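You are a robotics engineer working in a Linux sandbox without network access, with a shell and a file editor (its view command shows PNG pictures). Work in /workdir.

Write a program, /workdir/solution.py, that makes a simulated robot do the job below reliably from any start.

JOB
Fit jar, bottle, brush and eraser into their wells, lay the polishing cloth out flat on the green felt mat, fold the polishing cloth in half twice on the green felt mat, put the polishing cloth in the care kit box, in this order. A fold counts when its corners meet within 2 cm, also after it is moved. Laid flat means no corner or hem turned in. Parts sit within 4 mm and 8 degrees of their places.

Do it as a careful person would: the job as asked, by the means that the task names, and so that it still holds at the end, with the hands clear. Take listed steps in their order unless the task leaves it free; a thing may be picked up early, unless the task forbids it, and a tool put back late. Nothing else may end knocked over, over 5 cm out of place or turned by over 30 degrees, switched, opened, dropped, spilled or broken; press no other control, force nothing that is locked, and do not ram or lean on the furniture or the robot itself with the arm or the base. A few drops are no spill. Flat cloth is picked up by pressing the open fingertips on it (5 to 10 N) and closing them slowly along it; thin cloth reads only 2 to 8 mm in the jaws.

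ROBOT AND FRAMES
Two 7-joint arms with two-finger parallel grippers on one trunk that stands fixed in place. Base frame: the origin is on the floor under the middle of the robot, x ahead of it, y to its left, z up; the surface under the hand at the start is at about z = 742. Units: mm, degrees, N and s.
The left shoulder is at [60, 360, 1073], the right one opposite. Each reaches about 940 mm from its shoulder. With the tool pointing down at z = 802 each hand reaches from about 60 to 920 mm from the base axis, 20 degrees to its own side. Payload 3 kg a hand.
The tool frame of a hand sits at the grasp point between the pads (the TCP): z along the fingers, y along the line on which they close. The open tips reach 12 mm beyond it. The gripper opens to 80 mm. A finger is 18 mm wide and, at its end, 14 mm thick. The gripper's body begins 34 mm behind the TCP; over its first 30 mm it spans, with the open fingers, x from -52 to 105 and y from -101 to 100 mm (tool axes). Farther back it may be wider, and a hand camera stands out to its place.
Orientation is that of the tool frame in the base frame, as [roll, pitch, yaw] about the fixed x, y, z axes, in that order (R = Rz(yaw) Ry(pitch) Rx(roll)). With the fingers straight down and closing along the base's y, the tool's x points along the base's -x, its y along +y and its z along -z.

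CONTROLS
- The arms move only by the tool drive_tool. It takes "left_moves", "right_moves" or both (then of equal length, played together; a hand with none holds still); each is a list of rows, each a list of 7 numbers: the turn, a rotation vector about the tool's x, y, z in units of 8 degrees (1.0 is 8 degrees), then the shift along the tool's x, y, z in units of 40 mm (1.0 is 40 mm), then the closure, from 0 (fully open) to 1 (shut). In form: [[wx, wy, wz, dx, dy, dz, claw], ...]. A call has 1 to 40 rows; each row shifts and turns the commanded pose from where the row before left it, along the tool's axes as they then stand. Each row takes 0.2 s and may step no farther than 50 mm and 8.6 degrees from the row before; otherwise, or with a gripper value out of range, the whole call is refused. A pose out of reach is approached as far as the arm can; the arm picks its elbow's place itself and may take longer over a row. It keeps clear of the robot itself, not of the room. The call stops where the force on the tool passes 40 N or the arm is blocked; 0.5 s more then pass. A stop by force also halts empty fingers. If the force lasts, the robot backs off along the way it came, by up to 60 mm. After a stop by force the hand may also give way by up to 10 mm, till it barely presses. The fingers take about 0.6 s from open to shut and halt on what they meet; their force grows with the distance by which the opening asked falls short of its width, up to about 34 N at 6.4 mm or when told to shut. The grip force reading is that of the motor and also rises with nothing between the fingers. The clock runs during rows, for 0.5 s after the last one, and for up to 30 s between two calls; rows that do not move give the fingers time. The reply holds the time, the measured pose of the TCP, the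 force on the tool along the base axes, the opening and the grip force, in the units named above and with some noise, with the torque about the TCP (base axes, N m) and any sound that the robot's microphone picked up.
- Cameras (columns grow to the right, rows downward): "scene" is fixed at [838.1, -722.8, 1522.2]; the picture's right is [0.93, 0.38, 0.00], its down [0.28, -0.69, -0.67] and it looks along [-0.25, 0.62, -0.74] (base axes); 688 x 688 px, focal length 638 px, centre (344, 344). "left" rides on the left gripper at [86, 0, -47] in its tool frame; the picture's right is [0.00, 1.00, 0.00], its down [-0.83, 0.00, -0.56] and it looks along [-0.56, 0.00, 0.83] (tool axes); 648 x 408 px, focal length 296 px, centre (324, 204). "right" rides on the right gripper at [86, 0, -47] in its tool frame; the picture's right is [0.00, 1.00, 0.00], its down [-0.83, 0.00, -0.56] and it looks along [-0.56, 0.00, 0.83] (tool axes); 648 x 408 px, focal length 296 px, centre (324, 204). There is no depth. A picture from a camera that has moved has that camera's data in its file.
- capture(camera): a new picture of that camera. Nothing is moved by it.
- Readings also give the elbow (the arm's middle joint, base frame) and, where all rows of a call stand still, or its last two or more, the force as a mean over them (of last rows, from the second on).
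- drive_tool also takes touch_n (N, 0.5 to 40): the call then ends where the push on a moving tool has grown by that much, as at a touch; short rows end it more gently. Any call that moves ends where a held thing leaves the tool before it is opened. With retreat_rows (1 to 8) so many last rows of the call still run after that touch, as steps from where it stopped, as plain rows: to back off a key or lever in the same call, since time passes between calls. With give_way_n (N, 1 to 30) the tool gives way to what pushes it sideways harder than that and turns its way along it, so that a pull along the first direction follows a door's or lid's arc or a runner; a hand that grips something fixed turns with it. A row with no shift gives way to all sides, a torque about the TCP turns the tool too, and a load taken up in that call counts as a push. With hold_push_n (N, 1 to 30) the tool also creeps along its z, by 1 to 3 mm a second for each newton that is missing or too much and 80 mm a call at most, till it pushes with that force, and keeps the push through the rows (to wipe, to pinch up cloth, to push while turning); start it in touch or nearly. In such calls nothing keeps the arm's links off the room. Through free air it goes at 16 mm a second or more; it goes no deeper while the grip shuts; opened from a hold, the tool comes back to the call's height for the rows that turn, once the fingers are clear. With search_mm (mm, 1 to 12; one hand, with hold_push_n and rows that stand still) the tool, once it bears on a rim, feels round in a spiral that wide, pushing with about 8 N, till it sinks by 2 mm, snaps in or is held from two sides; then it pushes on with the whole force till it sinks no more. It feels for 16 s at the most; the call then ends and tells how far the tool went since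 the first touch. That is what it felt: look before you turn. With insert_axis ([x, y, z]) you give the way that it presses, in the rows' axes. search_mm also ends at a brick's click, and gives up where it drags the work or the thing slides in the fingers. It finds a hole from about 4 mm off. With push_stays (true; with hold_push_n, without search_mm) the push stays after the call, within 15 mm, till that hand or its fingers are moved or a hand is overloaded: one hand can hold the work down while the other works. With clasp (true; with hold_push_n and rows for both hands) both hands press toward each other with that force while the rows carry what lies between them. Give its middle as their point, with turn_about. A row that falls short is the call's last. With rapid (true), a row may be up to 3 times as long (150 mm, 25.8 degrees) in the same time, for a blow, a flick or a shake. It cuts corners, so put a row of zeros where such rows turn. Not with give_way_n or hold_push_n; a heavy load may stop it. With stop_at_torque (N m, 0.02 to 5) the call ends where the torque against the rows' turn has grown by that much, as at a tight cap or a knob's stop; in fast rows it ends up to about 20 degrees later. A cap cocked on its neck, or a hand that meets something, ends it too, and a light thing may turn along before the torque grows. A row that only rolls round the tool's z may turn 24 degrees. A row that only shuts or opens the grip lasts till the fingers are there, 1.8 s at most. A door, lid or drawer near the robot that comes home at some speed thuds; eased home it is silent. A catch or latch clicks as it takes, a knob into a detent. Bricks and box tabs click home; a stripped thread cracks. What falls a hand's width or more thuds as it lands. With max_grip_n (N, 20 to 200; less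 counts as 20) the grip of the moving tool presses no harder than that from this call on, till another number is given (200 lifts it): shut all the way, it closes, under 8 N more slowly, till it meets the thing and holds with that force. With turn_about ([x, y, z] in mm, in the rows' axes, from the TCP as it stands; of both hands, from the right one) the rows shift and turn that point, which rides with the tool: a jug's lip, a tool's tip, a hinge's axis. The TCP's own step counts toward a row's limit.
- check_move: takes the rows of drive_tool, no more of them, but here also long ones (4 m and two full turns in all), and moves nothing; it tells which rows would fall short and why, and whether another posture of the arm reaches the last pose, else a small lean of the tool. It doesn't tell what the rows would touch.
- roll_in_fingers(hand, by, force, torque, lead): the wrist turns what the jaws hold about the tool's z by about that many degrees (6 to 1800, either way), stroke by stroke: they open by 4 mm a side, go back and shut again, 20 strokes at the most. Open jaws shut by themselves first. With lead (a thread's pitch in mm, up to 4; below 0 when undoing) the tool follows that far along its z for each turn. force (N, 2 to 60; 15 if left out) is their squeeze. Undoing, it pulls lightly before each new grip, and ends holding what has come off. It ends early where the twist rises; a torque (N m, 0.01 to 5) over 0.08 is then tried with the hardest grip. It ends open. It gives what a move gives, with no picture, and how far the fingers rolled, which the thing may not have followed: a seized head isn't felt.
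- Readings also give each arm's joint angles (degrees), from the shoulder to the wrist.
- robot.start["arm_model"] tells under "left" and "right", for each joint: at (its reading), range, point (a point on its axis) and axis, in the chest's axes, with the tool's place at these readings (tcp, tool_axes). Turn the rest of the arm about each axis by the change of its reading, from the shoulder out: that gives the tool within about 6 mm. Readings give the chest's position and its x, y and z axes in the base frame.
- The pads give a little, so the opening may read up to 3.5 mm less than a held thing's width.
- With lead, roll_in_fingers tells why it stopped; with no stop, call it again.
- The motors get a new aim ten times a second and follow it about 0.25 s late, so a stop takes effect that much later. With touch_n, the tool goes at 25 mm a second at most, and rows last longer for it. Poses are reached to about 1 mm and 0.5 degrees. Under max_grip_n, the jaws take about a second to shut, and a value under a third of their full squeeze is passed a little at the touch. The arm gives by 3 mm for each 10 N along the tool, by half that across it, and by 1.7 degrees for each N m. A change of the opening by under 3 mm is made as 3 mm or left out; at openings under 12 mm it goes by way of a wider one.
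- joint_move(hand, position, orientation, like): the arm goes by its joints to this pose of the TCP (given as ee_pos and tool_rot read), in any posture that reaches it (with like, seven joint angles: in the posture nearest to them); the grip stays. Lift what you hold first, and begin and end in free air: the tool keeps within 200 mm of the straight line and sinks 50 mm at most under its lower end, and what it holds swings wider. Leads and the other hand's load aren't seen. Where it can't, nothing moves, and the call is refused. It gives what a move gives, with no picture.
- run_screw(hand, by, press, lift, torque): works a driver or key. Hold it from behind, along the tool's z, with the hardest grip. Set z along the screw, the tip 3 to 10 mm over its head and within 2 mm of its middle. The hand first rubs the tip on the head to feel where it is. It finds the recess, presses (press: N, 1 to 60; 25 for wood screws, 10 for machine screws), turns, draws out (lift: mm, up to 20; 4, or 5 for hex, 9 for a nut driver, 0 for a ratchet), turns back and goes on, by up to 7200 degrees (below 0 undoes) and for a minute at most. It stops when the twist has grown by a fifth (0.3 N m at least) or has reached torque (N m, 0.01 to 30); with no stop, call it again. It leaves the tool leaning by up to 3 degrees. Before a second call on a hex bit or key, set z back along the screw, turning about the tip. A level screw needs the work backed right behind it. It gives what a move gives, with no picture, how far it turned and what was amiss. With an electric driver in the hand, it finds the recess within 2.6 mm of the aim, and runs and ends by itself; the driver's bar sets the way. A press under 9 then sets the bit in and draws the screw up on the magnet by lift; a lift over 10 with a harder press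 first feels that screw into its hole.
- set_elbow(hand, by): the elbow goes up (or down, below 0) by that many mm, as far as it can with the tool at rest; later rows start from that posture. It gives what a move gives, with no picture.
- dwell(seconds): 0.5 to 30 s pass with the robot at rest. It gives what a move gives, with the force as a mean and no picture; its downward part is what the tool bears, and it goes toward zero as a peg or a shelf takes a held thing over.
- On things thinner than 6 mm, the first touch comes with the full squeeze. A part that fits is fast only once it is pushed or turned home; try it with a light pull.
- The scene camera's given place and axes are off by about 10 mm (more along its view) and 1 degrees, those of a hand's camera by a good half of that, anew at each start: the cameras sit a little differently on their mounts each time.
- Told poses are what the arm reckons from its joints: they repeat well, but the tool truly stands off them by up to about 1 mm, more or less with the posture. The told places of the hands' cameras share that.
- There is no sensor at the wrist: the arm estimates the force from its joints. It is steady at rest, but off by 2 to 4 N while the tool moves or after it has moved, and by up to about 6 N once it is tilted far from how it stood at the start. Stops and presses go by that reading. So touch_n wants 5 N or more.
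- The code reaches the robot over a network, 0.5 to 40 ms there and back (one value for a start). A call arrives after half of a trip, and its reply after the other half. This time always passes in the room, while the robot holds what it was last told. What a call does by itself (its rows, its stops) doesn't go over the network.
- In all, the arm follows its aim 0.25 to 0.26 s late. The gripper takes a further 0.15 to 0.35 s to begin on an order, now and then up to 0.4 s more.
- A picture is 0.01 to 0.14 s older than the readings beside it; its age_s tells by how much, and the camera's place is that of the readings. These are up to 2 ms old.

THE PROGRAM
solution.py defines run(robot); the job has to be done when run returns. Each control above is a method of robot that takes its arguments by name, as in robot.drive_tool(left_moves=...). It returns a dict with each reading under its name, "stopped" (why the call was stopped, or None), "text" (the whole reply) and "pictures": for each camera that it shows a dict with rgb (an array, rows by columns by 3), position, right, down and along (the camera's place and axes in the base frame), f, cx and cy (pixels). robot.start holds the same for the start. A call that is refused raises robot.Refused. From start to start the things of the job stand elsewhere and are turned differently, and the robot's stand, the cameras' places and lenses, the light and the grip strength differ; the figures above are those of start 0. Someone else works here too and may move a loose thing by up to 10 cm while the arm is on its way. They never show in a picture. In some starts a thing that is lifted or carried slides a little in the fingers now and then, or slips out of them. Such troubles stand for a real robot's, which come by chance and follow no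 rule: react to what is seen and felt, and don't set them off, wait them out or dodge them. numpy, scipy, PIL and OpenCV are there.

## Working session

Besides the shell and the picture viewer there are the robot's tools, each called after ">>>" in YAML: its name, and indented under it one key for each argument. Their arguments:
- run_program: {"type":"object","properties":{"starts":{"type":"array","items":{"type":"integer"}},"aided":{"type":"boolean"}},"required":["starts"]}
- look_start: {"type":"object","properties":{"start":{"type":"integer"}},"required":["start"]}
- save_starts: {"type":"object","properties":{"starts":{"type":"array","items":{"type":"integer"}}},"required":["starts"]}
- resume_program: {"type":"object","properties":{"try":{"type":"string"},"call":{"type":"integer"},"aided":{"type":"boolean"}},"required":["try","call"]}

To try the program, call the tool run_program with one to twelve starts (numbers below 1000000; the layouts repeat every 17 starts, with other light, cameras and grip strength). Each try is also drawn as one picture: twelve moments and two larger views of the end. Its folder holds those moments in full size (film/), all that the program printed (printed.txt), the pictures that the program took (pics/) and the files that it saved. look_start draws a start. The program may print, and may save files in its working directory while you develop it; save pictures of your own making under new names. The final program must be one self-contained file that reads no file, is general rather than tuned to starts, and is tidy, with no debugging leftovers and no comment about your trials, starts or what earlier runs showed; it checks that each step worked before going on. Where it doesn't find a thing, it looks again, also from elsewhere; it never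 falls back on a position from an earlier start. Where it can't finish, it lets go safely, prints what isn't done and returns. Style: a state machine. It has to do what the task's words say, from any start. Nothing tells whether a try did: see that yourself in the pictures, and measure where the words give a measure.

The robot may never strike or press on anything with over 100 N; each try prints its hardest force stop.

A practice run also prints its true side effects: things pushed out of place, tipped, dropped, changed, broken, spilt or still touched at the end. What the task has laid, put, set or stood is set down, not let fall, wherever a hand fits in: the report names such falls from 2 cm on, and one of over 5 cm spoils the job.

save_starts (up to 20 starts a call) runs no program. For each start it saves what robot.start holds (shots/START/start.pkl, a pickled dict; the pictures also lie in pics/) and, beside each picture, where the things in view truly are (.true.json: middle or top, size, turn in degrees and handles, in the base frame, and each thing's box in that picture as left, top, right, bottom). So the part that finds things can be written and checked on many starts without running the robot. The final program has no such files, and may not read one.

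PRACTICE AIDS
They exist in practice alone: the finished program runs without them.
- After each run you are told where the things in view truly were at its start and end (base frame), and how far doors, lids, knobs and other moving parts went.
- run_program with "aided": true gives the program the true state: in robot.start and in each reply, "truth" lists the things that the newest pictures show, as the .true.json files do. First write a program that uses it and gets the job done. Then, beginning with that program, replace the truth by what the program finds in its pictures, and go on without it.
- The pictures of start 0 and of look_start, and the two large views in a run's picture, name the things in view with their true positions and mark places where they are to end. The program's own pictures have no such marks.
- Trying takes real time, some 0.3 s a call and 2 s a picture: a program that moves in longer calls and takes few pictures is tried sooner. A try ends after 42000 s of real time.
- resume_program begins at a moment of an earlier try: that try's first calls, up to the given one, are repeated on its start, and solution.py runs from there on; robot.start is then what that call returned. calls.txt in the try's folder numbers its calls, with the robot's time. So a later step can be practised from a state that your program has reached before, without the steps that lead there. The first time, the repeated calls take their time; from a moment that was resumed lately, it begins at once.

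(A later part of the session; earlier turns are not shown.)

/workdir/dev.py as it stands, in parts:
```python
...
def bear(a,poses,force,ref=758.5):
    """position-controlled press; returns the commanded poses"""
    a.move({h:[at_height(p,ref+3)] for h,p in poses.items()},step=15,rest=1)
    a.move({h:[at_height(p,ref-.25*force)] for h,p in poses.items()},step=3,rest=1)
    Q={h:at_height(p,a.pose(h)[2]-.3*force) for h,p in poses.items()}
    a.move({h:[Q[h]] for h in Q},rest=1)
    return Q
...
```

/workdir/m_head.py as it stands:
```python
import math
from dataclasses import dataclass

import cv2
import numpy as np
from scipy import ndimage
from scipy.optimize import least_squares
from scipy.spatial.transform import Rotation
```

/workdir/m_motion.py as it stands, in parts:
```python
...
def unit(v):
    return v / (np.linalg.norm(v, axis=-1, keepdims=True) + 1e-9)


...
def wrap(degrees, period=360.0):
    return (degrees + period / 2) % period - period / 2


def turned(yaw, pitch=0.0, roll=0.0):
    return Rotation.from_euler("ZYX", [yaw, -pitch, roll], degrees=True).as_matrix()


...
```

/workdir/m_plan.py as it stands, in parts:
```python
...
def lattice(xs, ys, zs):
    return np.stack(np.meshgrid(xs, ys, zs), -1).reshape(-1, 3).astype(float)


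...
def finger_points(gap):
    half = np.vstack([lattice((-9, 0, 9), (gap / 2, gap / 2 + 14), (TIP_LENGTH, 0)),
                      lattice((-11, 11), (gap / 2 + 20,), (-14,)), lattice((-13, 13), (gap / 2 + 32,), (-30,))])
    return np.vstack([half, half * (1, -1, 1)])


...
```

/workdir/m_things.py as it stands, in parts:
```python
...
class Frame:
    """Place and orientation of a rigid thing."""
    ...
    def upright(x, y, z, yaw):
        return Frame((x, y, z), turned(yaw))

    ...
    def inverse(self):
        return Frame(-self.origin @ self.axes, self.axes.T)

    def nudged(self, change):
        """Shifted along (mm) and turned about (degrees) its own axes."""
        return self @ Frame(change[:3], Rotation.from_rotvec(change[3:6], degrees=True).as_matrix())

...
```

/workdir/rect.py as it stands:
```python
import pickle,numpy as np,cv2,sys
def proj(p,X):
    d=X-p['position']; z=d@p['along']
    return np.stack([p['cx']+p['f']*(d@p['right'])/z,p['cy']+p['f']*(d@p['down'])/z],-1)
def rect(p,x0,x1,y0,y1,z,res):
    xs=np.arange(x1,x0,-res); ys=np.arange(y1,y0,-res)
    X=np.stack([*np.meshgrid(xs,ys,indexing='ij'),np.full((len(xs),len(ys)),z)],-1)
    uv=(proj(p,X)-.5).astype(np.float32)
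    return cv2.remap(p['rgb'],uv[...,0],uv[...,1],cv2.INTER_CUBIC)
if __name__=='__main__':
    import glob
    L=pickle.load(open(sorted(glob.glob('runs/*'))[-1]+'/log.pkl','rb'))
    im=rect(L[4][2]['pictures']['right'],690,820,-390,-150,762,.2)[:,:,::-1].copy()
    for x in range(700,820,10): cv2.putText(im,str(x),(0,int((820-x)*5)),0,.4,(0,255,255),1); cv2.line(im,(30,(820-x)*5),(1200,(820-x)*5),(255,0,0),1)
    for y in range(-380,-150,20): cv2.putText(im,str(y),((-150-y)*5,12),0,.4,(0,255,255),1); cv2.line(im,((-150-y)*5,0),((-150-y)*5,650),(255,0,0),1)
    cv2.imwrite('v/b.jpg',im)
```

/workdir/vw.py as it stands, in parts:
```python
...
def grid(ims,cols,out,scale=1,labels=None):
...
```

View /workdir/v/a.jpg

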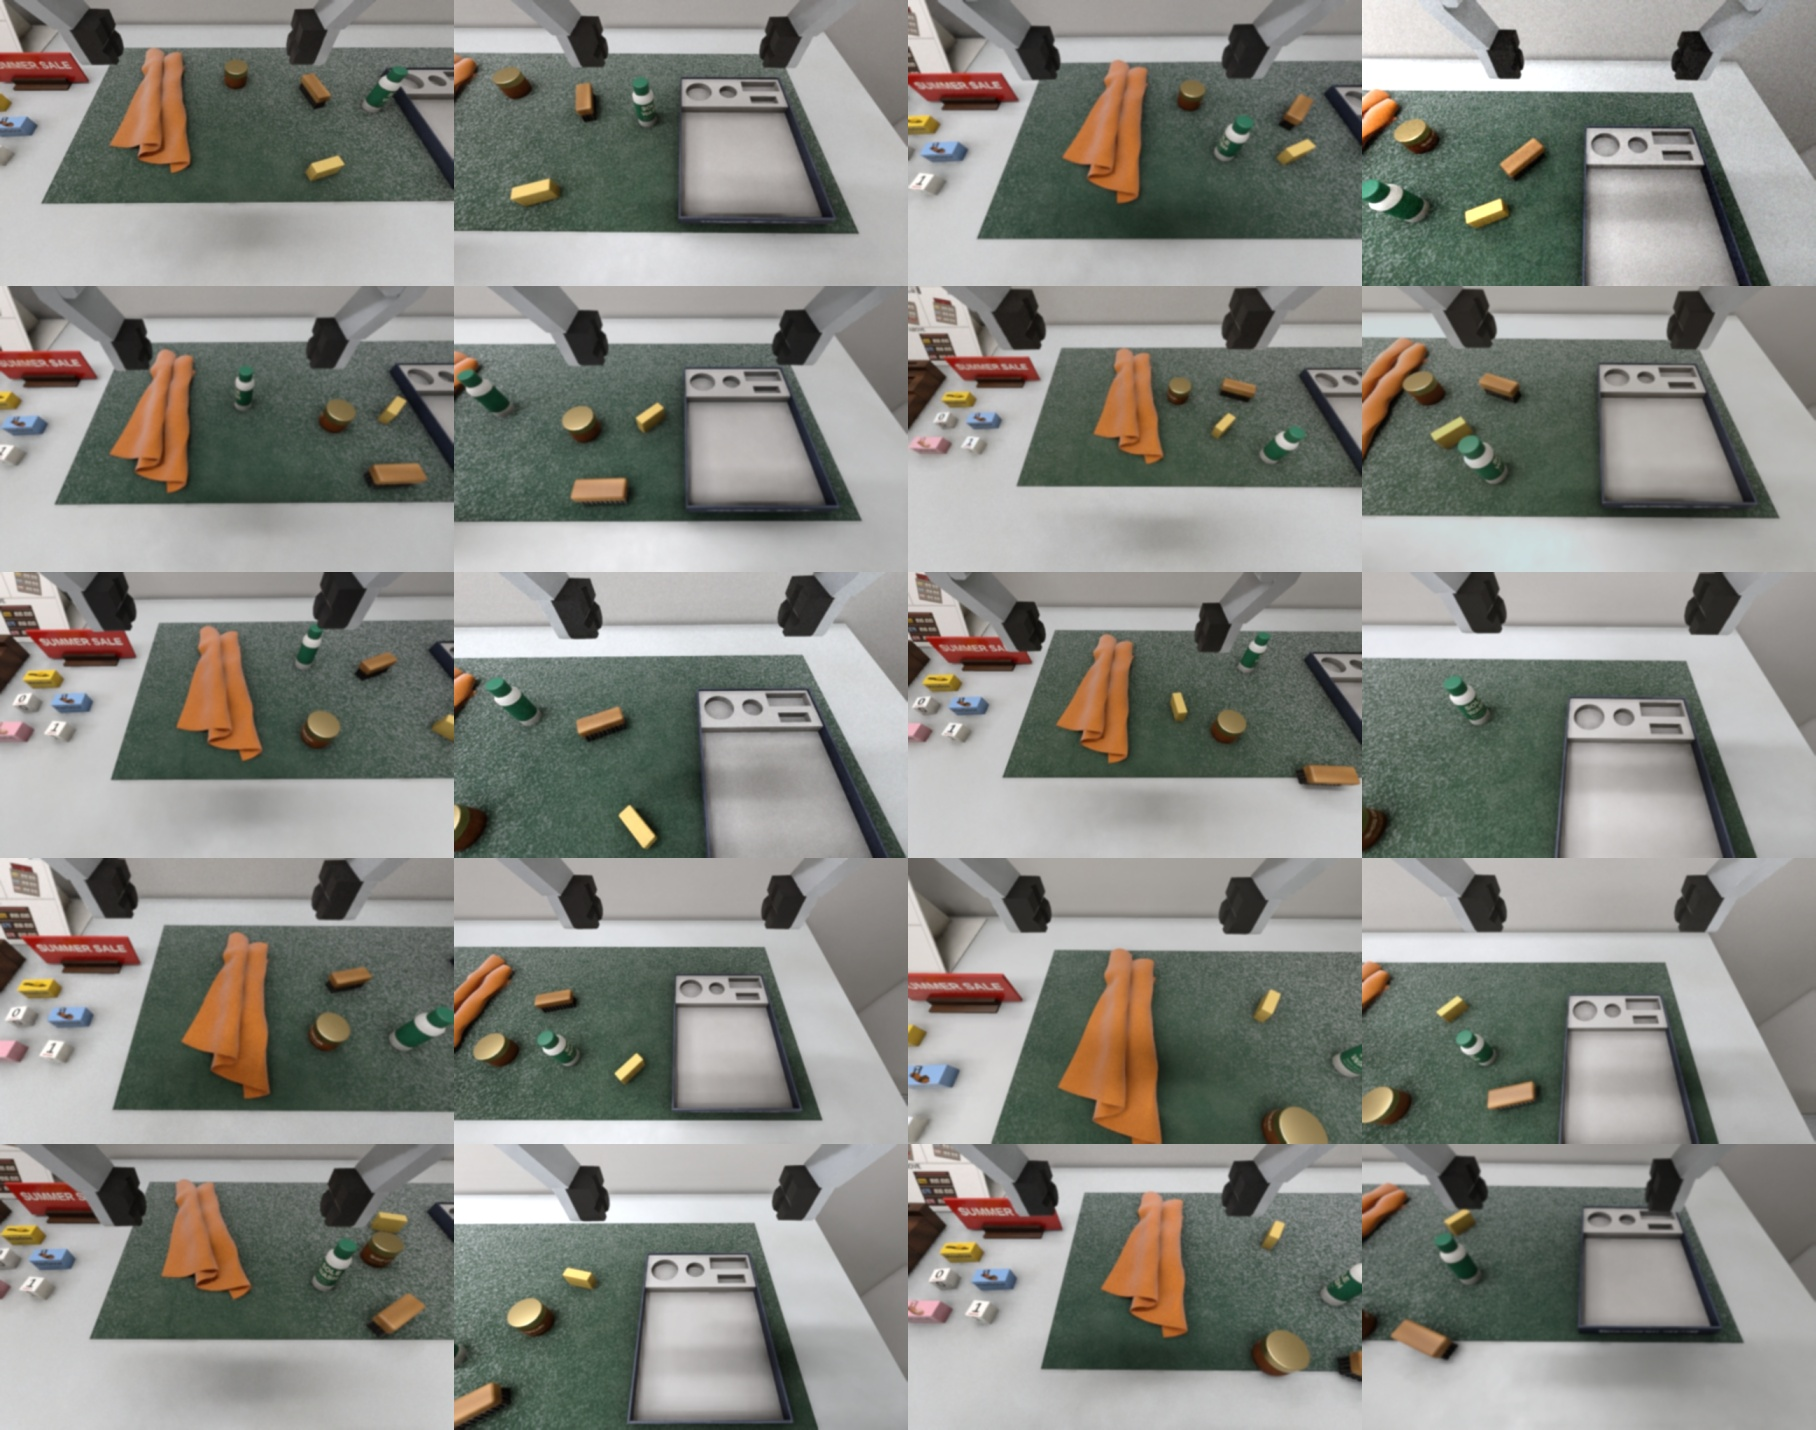

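```bash
cd /workdir; cat > m_vision.py <<'EOF'
# ---------------------------------------------------------------------------
# Pictures
# ---------------------------------------------------------------------------

ORANGE, YELLOW, GREEN, PALE, DARK, FELT = (1 << bit for bit in range(6))


class Camera:
    """What has been learnt about a hand camera: its white, and how it sits on its mount."""

    def __init__(self):
        self.white = None
        self.mount = Frame.upright(0, 0, 0, 0)

    def balance(self, views):
        pixels = np.vstack([view.rgb[:270:3, ::3].reshape(-1, 3) for view in views]).astype(float)
        top = pixels.max(axis=1)
        pixels = pixels[(pixels.min(axis=1) > 0.75 * top) & (top < 250)]
        light = pixels.sum(axis=1)
        self.white = np.median(pixels[light >= np.percentile(light, 70)], axis=0)


class View:
    """One picture of a hand camera, with the tool's frame and opening at that moment."""

    def __init__(self, camera, picture, tool, opening):
        self.camera, self.tool, self.opening = camera, tool, opening
        self.rgb = picture["rgb"]
        self.told = Frame(picture["position"], np.array([picture[k] for k in ("right", "down", "along")]).T)
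        self.focal, self.centre = picture["f"], vec(picture["cx"] - 0.5, picture["cy"] - 0.5)

    @property
    def frame(self):
        return self.told @ self.camera.mount

    def project(self, points, frame=None):
        local = (frame or self.frame).inverse()(points)
        return local[..., :2] / np.maximum(local[..., 2:], 1.0) * self.focal + self.centre

    def ground(self, pixels, z):
        """Where the rays through pixels meet the level z."""
        rays = np.insert((pixels - self.centre) / self.focal, 2, 1.0, axis=-1) @ self.frame.axes.T
        return self.frame.origin + rays * (z - self.frame.origin[2]) / np.minimum(rays[..., 2:], -0.05)

    @cached_property
    def colours(self):
        return cv2.GaussianBlur((self.rgb / self.camera.white).astype(np.float32), (0, 0), 0.7)

    @cached_property
    def classes(self):
        hue, saturation, value = cv2.split(cv2.cvtColor(cv2.GaussianBlur(self.colours, (0, 0), 1.0), cv2.COLOR_RGB2HSV))
        strong = (saturation > 0.27) & (value > 0.1)
        return (ORANGE * (strong & (hue < 36)) + YELLOW * (strong & (hue > 35) & (hue < 75))
                + GREEN * (strong & (hue > 146) & (hue < 175)) + PALE * ((saturation < 0.15) & (value > 0.5))
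                + DARK * (value < 0.3) + FELT * ((hue > 75) & (hue < 175) & (value < 0.72) & (saturation > 0.03)))

    @cached_property
    def clear(self):
        """The part of the picture that the fingers leave free."""
        mask = np.ones(self.rgb.shape[:2], np.uint8)
        for finger in finger_points(self.opening).reshape(2, -1, 3):
            hull = cv2.convexHull(self.project(self.tool(finger)).astype(np.int32))
            cv2.fillConvexPoly(mask, hull, 0)
        return cv2.erode(mask, np.ones((9, 9)), borderValue=0) > 0

    def lookup(self, image, pixels):
        column = np.clip(pixels[..., 0] + 0.5, 0, image.shape[1] - 1).astype(int)
        row = np.clip(pixels[..., 1] + 0.5, 0, image.shape[0] - 1).astype(int)
        return image[row, column]


# ---------------------------------------------------------------------------
# Finding things by their colours
# ---------------------------------------------------------------------------


@dataclass
class Probes:
    """Points in a thing's frame that should (or, around it, should not) show some colour classes."""
    points: np.ndarray
    classes: np.ndarray
    inside: np.ndarray
    normals: np.ndarray = None

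    @staticmethod
    def flat(*groups):
        return Probes(np.vstack([points for points, _, _ in groups]),
                      np.concatenate([[classes] * len(points) for points, classes, _ in groups]),
                      np.concatenate([[inside] * len(points) for points, _, inside in groups]))

    def agreement(self, views, origins, axes):
        """How well the pictures agree, from 0 to 1, with the thing standing at each of origins."""
        hits, seen, facing = np.zeros((3, 2, len(origins)))
        points = origins[:, None] + self.points @ axes.T
        for view in views:
            weights = np.ones(points.shape[:2])
            if self.normals is not None:
                frontal = np.sum(unit(view.frame.origin - points) * (self.normals @ axes.T), axis=-1)
                weights = np.where(self.inside, np.maximum(frontal - 0.15, 0), np.abs(frontal) < 0.3)
            pixels = view.project(points)
            shown = weights * view.lookup(view.clear, pixels)
            right = shown * ((view.lookup(view.classes, pixels) & self.classes > 0) == self.inside)
            for k, group in enumerate((self.inside, ~self.inside)):
                hits[k] += right[:, group].sum(axis=1)
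                seen[k] += shown[:, group].sum(axis=1)
                facing[k] += weights[:, group].sum(axis=1) / len(views)
        return np.prod(hits / (np.maximum(seen, 0.6 * facing) + 1e-9), axis=0)

    def search(self, views, origins, attitudes):
        """The best agreement and its frame among origins and attitudes."""
        best = (0.0, None)
        for axes in attitudes:
            for first in range(0, len(origins), 2000):
                scores = self.agreement(views, origins[first:first + 2000], axes)
                if scores.max() > best[0]:
                    best = (scores.max(), Frame(origins[first + scores.argmax()], axes))
        return best


def around(centre, reach, step):
    steps = np.arange(-reach, reach + 1e-6, step)
    return lattice(centre[0] + steps, centre[1] + steps, (centre[2],))


def rectangle(centre, size, z, spacing, margin=0.0):
    """Points along a rectangle's sides, counter-clockwise, and their tangents."""
    corners = np.array([(1, -1), (1, 1), (-1, 1), (-1, -1), (1, -1)]) * np.array(size) / 2 + centre
    points, tangents = [], []
    for start, end in zip(corners, corners[1:]):
        length = np.linalg.norm(end - start)
        for along in np.linspace(margin + spacing / 4, length - margin - spacing / 4, max(2, round(length / spacing))):
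            points.append((*(start + unit(end - start) * along), z))
            tangents.append((*unit(end - start), 0))
    return np.array(points), np.array(tangents)


def circle(centre, radius, z, count):
    angles = np.arange(count) * 2 * np.pi / count
    spokes = np.c_[np.cos(angles), np.sin(angles), 0 * angles]
    return vec(*centre, z) + radius * spokes, np.cross(UP, spokes)


def find_mat(views):
    probes = Probes.flat((rectangle((0, 0), np.subtract(MAT_SIZE, 30), 0, 40)[0], FELT, True),
                         (rectangle((0, 0), np.add(MAT_SIZE, 30), 0, 40)[0], FELT, False))
    return probes.search(views, around((720, 0, MAT_Z), 300, 10), [turned(yaw) for yaw in (0, -4, 4, -8, 8)])


def find_box(views, mat):
    floor = lattice(np.linspace(-125, 50, 6), np.linspace(-85, 85, 6), (TRAY_FLOOR - MAT_Z,))
    insert = rectangle((101, 0), (66, 190), INSERT_TOP - MAT_Z, 25)[0]
    walls = rectangle((0, 0), np.add(BOX_SIZE, 2), BOX_TOP - MAT_Z - 4, 12)[0]
    probes = Probes.flat((np.vstack([floor, insert]), PALE, True), (walls, PALE, False))
    score, box = probes.search(views, mat(around((0, -280, 0), 200, 8)), [turned(yaw) for yaw in range(-30, 31, 6)])
    if box is None:
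        return score, box
    return probes.search(views, around(box.origin, 9, 1.5), [turned(box.yaw + yaw) for yaw in range(-4, 5)])


# ---------------------------------------------------------------------------
# Measuring things by their edges
# ---------------------------------------------------------------------------


@dataclass
class Model:
    """A thing to fit. outline(view, place) gives edge points and tangents in the thing's frame."""
    place: Frame
    outline: object
    freedom: tuple
    darker_inside: bool = False
    support: float = 0.0


def mat_outline(view, place):
    return rectangle((0, 0), MAT_SIZE, 0, 14, margin=6)


def well_outline(parts):
    rims = [circle(part.well, (part.size[0] + WELL_PLAY) / 2, INSERT_TOP - MAT_Z, 36) if part.round else
            rectangle(part.well, np.add(part.size[1::-1], WELL_PLAY), INSERT_TOP - MAT_Z, 4, margin=2) for part in parts]
    points, tangents = (np.vstack(column) for column in zip(*rims))
    return lambda view, place: (points, tangents)


def find_edges(view, model, reach):
    """Searches across a model's outline. Returns the model's points, the pixels found and their normals."""
    points, tangents = model.outline(view, model.place)
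    pixels = view.project(model.place(points))
    forward = view.project(model.place(points + tangents)) - pixels
    shown = view.lookup(view.clear, pixels)
    points, pixels, forward = points[shown], pixels[shown], forward[shown]
    if not len(points):
        return points, pixels, pixels, 0
    scale = view.focal / np.linalg.norm(model.place(points) - view.frame.origin, axis=1)
    forward = unit(forward)
    outward = forward[:, ::-1] * (-1, 1)
    widest = max(3.0, reach * scale.max())
    offsets = np.arange(-widest - 2, widest + 2.01, 0.25)
    across = (pixels[:, None] + offsets[:, None] * outward[:, None]).astype(np.float32)
    profile = sum(cv2.remap(view.colours, across + (shift * forward[:, None]).astype(np.float32), None,
                            cv2.INTER_LINEAR, borderMode=cv2.BORDER_REPLICATE) for shift in (-2, -1, 0, 1, 2)) / 5
    slope = 4 * ndimage.gaussian_filter1d(profile, 2.5, axis=1, order=1)
    grey = slope.mean(axis=2)
    tint = np.linalg.norm(slope - grey[..., None], axis=2)
    strength = grey if model.darker_inside else np.hypot(grey, 3 * tint)
    limit = np.maximum(3.0, reach * scale)[:, None]
    peaks = (strength >= ndimage.maximum_filter1d(strength, 3, axis=1)) & (np.abs(offsets) < limit)
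    best = np.argmax(strength * peaks * (1 - 0.6 * (offsets / limit) ** 2), axis=1)
    good = (strength * peaks)[np.arange(len(best)), best] > 0.015
    found = pixels + offsets[best][:, None] * outward
    return points[good], found[good], outward[good], len(points)


def fit(models, views, reaches, cameras=()):
    """Moves models, and the mounts of cameras, till their outlines lie on the edges in views."""
    anchors = [model.place for model in models] + [camera.mount for camera in cameras]
    freedom = np.array([model.freedom for model in models] + [(6, 6, 6, 0.7, 0.7, 0.7)] * len(cameras), float)
    free = freedom > 0

    def apply(values):
        changes = np.zeros(freedom.shape)
        changes[free] = values * freedom[free]
        frames = [anchor.nudged(change) for anchor, change in zip(anchors, changes)]
        for model, frame in zip(models, frames):
            model.place = frame
        for camera, frame in zip(cameras, frames[len(models):]):
            camera.mount = frame

    def misses(model, view, points, pixels, normals, count):
        return np.sum((view.project(model.place(points)) - pixels) * normals, axis=1)

    def residuals(values):
        apply(values)
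        return np.concatenate([misses(*sighting) for sighting in sightings] + [0.3 * values])

    values = np.zeros(free.sum())
    for reach in reaches:
        sightings = [(model, view, *find_edges(view, model, reach)) for model in models for view in views]
        values = least_squares(residuals, values, loss="cauchy", f_scale=max(0.5, reach / 3), max_nfev=15).x
        apply(values)
    for model in models:
        own = [sighting for sighting in sightings if sighting[0] is model]
        model.support = sum(np.sum(np.abs(misses(*s)) < 1.2) for s in own) / max(20, sum(s[-1] for s in own))
EOF
sed -i 's/^from dataclasses import dataclass/from dataclasses import dataclass\nfrom functools import cached_property/' m_head.py
cat > tv.py <<'EOF'
import pickle,time,sys,glob
for f in('head','motion','things','plan','vision'): exec(open(f'/workdir/m_{f}.py').read())
from vw import grid
np.set_printoptions(precision=2,suppress=True,linewidth=200)
def load(run):
    L=pickle.load(open(run+'/log.pkl','rb')); C={h:Camera() for h in HANDS}; V=[]
    for tag,c,r in L:
        if c=='scene': continue
        tool=Frame(r[c+'_ee_pos'],Rotation.from_euler('xyz',r[c+'_tool_rot'],degrees=True).as_matrix())
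        v=View(C[c],r['pictures'][c],tool,r[c+'_opening']); v.tag=tag; v.hand=c; v.truth={t['name'].split()[-1]+('' if 'centre' in t else 'T'):t for t in r.get('truth',[])}; V.append(v)
    return C,V
def calibrate(C,V,show=False):
    S=[v for v in V if v.tag in('start','survey')]
    for h in HANDS: C[h].balance([v for v in S if v.hand==h])
    t=time.time(); sm,mat=find_mat(S); t1=time.time(); sb,box=find_box([v for v in S if v.hand=='right'],mat); t2=time.time()
    if show: print('coarse',sm,mat.origin,mat.yaw,sb,box.origin,box.yaw,t1-t,t2-t1)
    M=Model(mat,mat_outline,(30,30,0,0,0,5),True); B=Model(box,well_outline(PARTS),(15,15,0,0,0,5),True)
    U=[v for v in V if v.tag in('start','survey','cal')]
    fit([M],U,(25,12,6),list(C.values()))
    sb,B.place=find_box([v for v in U if v.hand=='right'],M.place)
    if show: print('box2',sb,B.place.origin,B.place.yaw)
    fit([M,B],U,(6,4,2,1,1),list(C.values()))
    for v in V: v.__dict__.pop('clear',None)
    if show:
        print('mat',M.place.origin,round(M.place.yaw,2),round(M.support,2),'box',B.place.origin,round(B.place.yaw,2),round(B.support,2),'t %.1f'%(time.time()-t2),V[1].truth['matT']['top'],)
        for h in HANDS: print(h,C[h].mount.origin,Rotation.from_matrix(C[h].mount.axes).as_rotvec(degrees=True),C[h].white)
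    return M,B
def draw(v,models,scale=1):
    im=np.clip(v.colours*200,0,255).astype(np.uint8)[:,:,::-1].copy(); im[~v.clear]//=2
    im=cv2.resize(im,None,fx=scale,fy=scale,interpolation=cv2.INTER_CUBIC)
    for m in models:
        for u in (v.project(m.place(m.outline(v,m.place)[0]))+.5)*scale-.5:
            if abs(u).max()<5000: cv2.circle(im,tuple(u.round().astype(int)),1,(0,0,255),-1)
    return im
if __name__=='__main__':
    ims=[]
    for run in sorted(glob.glob('runs/052*')):
        print(run); C,V=load(run); M,B=calibrate(C,V,True)
        ims+=[draw(v,[M,B]) for v in V if v.tag=='cal'][:3]
    grid(ims,3,'v/a.jpg',.9)
EOF
python3 tv.py
```

```text
runs/052_start1
coarse 0.9433962263971232 [710.  40. 742.] 0.0 0.9909090908916851 [ 651.  -270.5  742. ] 1.0 0.5841012001037598 0.4948692321777344
box2 0.9847328244200617 [ 656.49 -271.17  742.  ] 0.0
mat [709.49  35.85 742.  ] 0.01 0.97 box [ 655.02 -269.32  742.  ] 0.05 1.0 t 1.7 [710.0, 35.0, 742.0]
left [ 2.55  3.63 -2.7 ] [0.17 0.48 0.21] [167.  168.5 166. ]
right [  4.81  -0.22 -13.24] [-0.36 -0.18 -0.42] [86. 82. 78.]
runs/052_start14
coarse 0.9256198346943617 [ 710. -120.  742.] 0.0 0.9909090908925184 [ 657.  -420.5  742. ] 0.0 0.5166029930114746 0.4433882236480713
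box2 0.9844274718340676 [ 657.4  -422.18  742.  ] 0.0
mat [ 709.9  -115.14  742.  ] 0.06 0.98 box [ 655.62 -420.59  742.  ] 0.01 1.0 t 1.7 [710.0, -115.0, 742.0]
left [ 5.96 -1.24 -5.69] [ 0.07 -0.75 -0.15] [195. 191. 181.]
right [-0.06 -1.93  6.77] [-0.24 -0.27 -0.15] [168. 164. 152.]
runs/052_start3
coarse 0.8584964186887329 [720.  40. 742.] 0.0 0.9930555555400985 [ 659. -267.  742.] -1.0 0.5068645477294922 0.4073770046234131
box2 0.9594481605279507 [ 654.6  -271.07  742.  ] 0.0
mat [709.26  34.33 742.  ] -0.02 0.99 box [ 654.62 -270.9   742.  ] -0.07 1.0 t 1.6 [710.0, 35.0, 742.0]
left [-2.14 -0.92  4.65] [0.68 0.51 0.21] [201. 186. 168.]
right [-3.84 -1.84  1.53] [ 0.21 -0.05 -0.38] [221. 204. 177.]
runs/052_start9
coarse 0.8749999999843749 [ 700. -110.  742.] 0.0 0.98245614033514 [ 655.  -404.5  742. ] 0.0 0.4877629280090332 0.44356799125671387
box2 0.9689922480547616 [ 655.52 -421.76  742.  ] 0.0
mat [ 709.79 -114.61  742.  ] -0.0 0.95 box [ 655.02 -419.88  742.  ] -0.01 0.98 t 1.6 [710.0, -115.0, 742.0]
left [ 2.07  1.18 -1.63] [ 0.46  0.38 -0.26] [188. 187. 181.]
right [-10.92  -4.4   -6.28] [-0.43 -0.4  -0.54] [160. 161. 156.]
```

View /workdir/v/a.jpg

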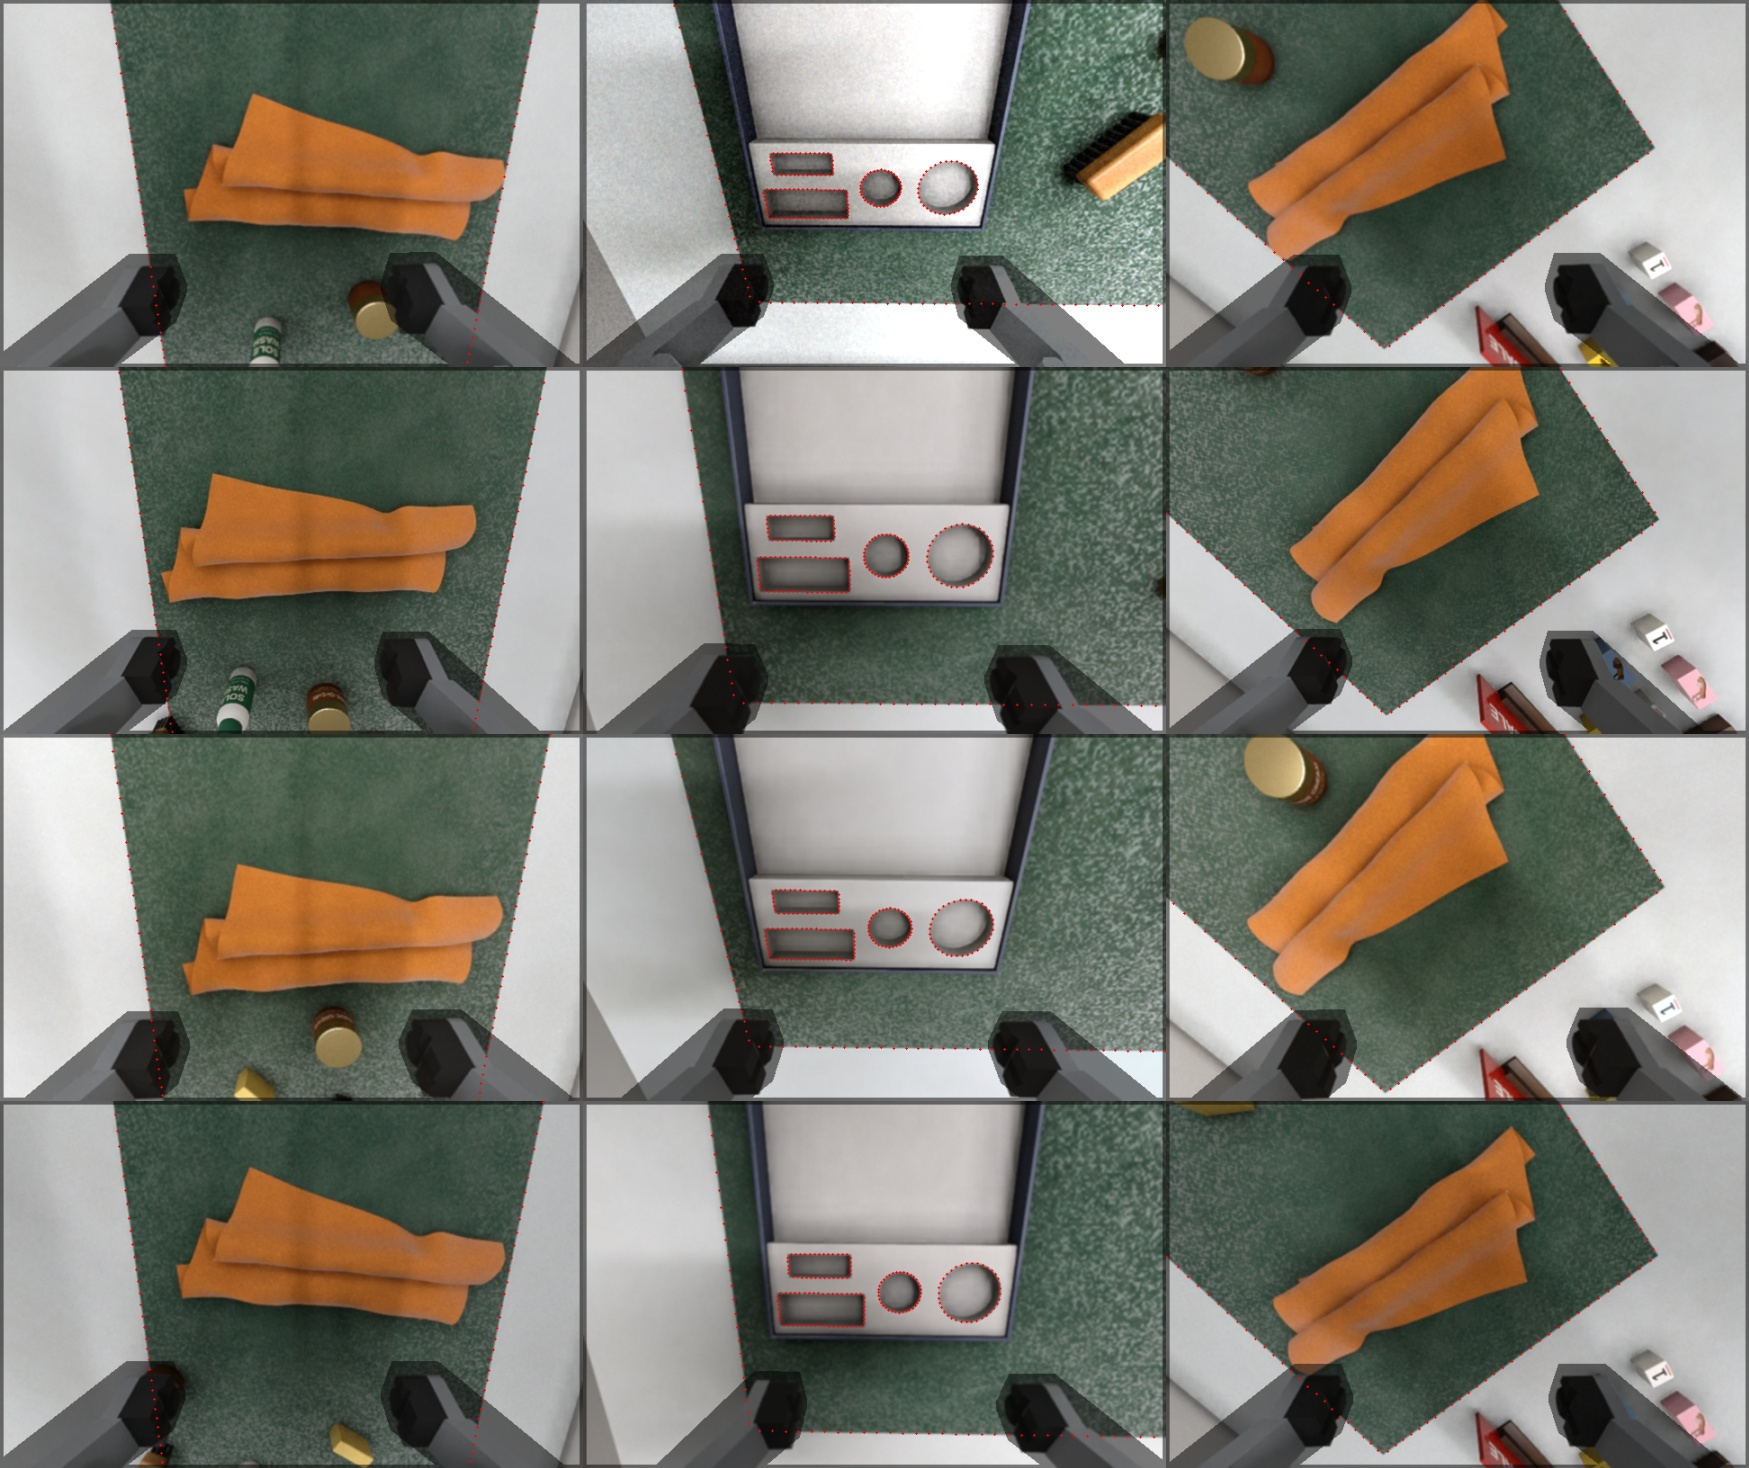

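```bash
cd /workdir; python3 - <<'EOF'
s=open('m_vision.py').read()
s=s.replace('''    @cached_property
    def clear(self):''','''    @property
    def clear(self):''')
s+='''

# ---------------------------------------------------------------------------
# The looks of the parts
# ---------------------------------------------------------------------------


@dataclass(frozen=True)
class Band:
    """A slice of a part in one colour: a prism with rounded corners and rounded lower and upper edges."""
    low: float
    high: float
    length: float
    width: float
    corner: float
    roundings: tuple
    colour: int

    def ring(self, z, inset=0.0, count=48):
        angles = (np.arange(count) + 0.5) * 2 * np.pi / count
        spokes = np.c_[np.cos(angles), np.sin(angles), 0 * angles]
        core = vec(self.length / 2 - self.corner, self.width / 2 - self.corner, 0)
        return np.sign(spokes) * core + spokes * (self.corner - inset) + z * UP

    @cached_property
    def vertices(self):
        under, over = self.roundings
        arc = [(1 - math.sin(angle), 1 - math.cos(angle)) for angle in np.radians((0, 30, 60, 90))]
        return np.vstack([self.ring(self.low + under * rise, under * inset) for rise, inset in arc]
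                         + [self.ring(self.high - over * rise, over * inset) for rise, inset in arc])

    def side(self, z, inset=0.0):
        """Evenly spread points round the side, and their normals."""
        points, tangents = resample(self.ring(z, inset), 8.0)
        return points, np.cross(tangents, UP)


LOOKS = {
    JAR: (Band(0, 31, 48, 48, 24, (2, 0), ORANGE), Band(31, 43, 50, 50, 25, (0.5, 1.5), YELLOW)),
    BOTTLE: (Band(0, 10, 34, 34, 17, (2, 0), PALE), Band(10, 52, 34, 34, 17, (0, 0), GREEN),
             Band(52, 72, 34, 34, 17, (0, 6), PALE), Band(72, 92, 26, 26, 13, (0, 2), GREEN)),
    BRUSH: (Band(0, 17, 66, 22, 3, (0, 0), DARK), Band(17, 36, 72, 28, 4, (3, 3), ORANGE)),
    ERASER: (Band(0, 32, 50, 18, 1.5, (1.5, 1.5), YELLOW),),
}


def resample(loop, spacing):
    """Evenly spaced points and tangents along a closed polygon."""
    loop = np.vstack([loop, loop[:1]])
    legs = np.diff(loop, axis=0)
    run = np.concatenate([[0], np.cumsum(np.linalg.norm(legs, axis=1))])
    stations = np.arange(spacing / 2, run[-1], spacing)
    leg = np.searchsorted(run, stations) - 1
    return loop[leg] + unit(legs[leg]) * (stations - run[leg])[:, None], unit(legs[leg])


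def silhouette(part):
    def outline(view, place):
        hulls, edges = [], []
        for band in LOOKS[part]:
            pixels = view.project(place(band.vertices)).astype(np.float32)
            order = cv2.convexHull(pixels, returnPoints=False)[:, 0]
            hulls.append(pixels[order])
            edges.append(resample(band.vertices[order], 2.0))
        for k, (points, tangents) in enumerate(edges):
            bare = [all(cv2.pointPolygonTest(hull, pixel.tolist(), True) < -1 for hull in hulls[:k] + hulls[k + 1:])
                    for pixel in view.project(place(points))]
            edges[k] = points[bare], tangents[bare]
        return tuple(np.vstack(column) for column in zip(*edges))
    return outline


@cache
def part_probes(part):
    bands, groups = LOOKS[part], []
    top = bands[-1]
    for band in bands:
        for z in np.linspace(band.low, band.high, 2 + math.ceil((band.high - band.low) / 12))[1:-1]:
            groups.append((*band.side(z), band.colour, True))
            groups.append((*band.side(z, -5), top.colour, False))
    for inset in (3, top.width / 3):
        face = top.side(top.high, inset)[0]
        groups.append((face, np.tile(UP, (len(face), 1)), top.colour, True))
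    for z, rise, band in ((top.high + 3.5, 1, top), (-3.5, -1, bands[0])):
        rim, normals = band.side(z, -3.5)
        groups += [(rim, unit(normals + slope * rise * UP), top.colour, False) for slope in (0.4, 1, 2.5)]
    probes = Probes.flat(*[(points, colour, inside) for points, _, colour, inside in groups])
    probes.normals = np.vstack([normals for _, normals, _, _ in groups])
    return probes


def find_part(part, views, spots):
    """Looks for a part standing on one of spots. Returns how well the pictures agree, and its place."""
    colour = LOOKS[part][-1].colour
    tops = [view.project(spots + (part.size[2] - 2) * UP) for view in views]
    likely = np.any([view.lookup(view.clear & (view.classes & colour > 0), top) for view, top in zip(views, tops)], axis=0)
    yaws = (0,) if part.round else range(0, 180, 15)
    score, place = part_probes(part).search(views, spots[likely], [turned(yaw) for yaw in yaws])
    if place is None:
        return score, place
    yaws = (0,) if part.round else (-8, -4, 0, 4, 8)
    return part_probes(part).search(views, around(place.origin, 4, 1), [turned(place.yaw + yaw) for yaw in yaws])
'''
open('m_vision.py','w').write(s)
EOF
sed -i 's/import cached_property/import cache, cached_property/' m_head.py
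cat > tv2.py <<'EOF'
exec(open('tv.py').read().split("if __name__")[0])
ims=[]; D=[]
for run in sorted(glob.glob('runs/052*')):
    print(run); C,V=load(run); M,B=calibrate(C,V)
    S=[v for v in V if v.tag in('survey','parts')]
    spots=M.place(lattice(np.arange(-270,230,4),np.arange(-200,330,4),(0,)))
    for p in PARTS:
        t=time.time(); sc,pl=find_part(p,S,spots); T=[v.truth[p.name] for v in S if p.name in v.truth][0]
        print(p.name,'%.2f'%sc,pl.origin[:2]-T['centre'][:2],'%.0f'%wrap(pl.yaw-T['yaw'],180),'%.1fs'%(time.time()-t),end=' | ')
        W=[v for v in V if v.tag in(p.name+' hover',p.name+' near')][-2:]
        if not W: print(); continue
        T=W[-1].truth[p.name]; sc,pl=find_part(p,W[:1],around(vec(*T['centre'][:2],MAT_Z)+(7,5,0),120,4))
        m=Model(pl,silhouette(p),(5,5,0,0,0,0 if p.round else 8)); fit([m],W,(4,2,1))
        print('%.2f'%sc,m.place.origin[:2]-T['centre'][:2],'%.1f'%wrap(m.place.yaw-T['yaw'],180),'sup %.2f'%m.support)
        D.append((p,W,m))
        v=W[-1]; u=(v.project(m.place((0,0,p.size[2]/2)))*2).astype(int); im=np.pad(draw(v,[m],2),((250,250),(250,250),(0,0)))
        ims.append(im[u[1]+30:u[1]+470,u[0]+50:u[0]+450])
grid(ims,4,'v/a.jpg',1)
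EOF
python3 tv2.py
```

```text
runs/052_start1
jar 0.91 [0.47 0.83] -8 0.1s | 0.95 [-0.1   0.13] -15.0 sup 0.66
bottle 0.68 [-0.52  2.82] 4 0.0s | 0.72 [-0.84 -0.53] 4.0 sup 0.77
brush 0.96 [-1.5  -0.17] -3 3.8s | 0.86 [-1.34  0.57] 0.1 sup 0.88
eraser 0.80 [0.49 0.82] 3 0.4s | 1.00 [-0.83  0.29] 0.7 sup 0.86
runs/052_start14
jar 0.85 [ 0.83 -0.15] 16 0.1s | 0.94 [-0.69 -1.58] 16.0 sup 0.63
bottle 0.57 [0.8  1.75] -17 0.0s | 0.76 [-0.19 -0.82] -17.0 sup 0.72
brush 0.95 [ 2.9  -2.35] -8 3.3s | 0.88 [ 1.31 -1.88] -0.4 sup 0.67
eraser 1.00 [-0.09 -1.08] -7 0.4s | 0.86 [-0.17 -0.56] -0.5 sup 0.99
runs/052_start3
jar 0.83 [0.31 0.33] -10 0.1s | 1.00 [-1.69 -2.1 ] -10.0 sup 0.59
bottle 0.59 [-1.76 -0.6 ] -32 0.0s | 0.71 [-1.19 -1.77] -32.0 sup 0.78
brush 0.95 [-0.75 -0.67] -2 3.7s | 0.87 [-0.63 -1.79] -0.2 sup 0.84
eraser 0.97 [0.28 1.38] 1 0.5s | 1.00 [-0.89 -1.34] 0.1 sup 0.87
runs/052_start9
jar 0.92 [ 0.79 -3.59] -84 0.1s | 0.99 [-0.19 -0.3 ] -84.0 sup 0.64
bottle 0.69 [-1.22  1.4 ] 43 0.0s | 
brush 0.96 [ 1.78 -0.59] -8 3.3s | 
eraser 0.97 [-0.21 -0.61] -1 0.3s | 
```

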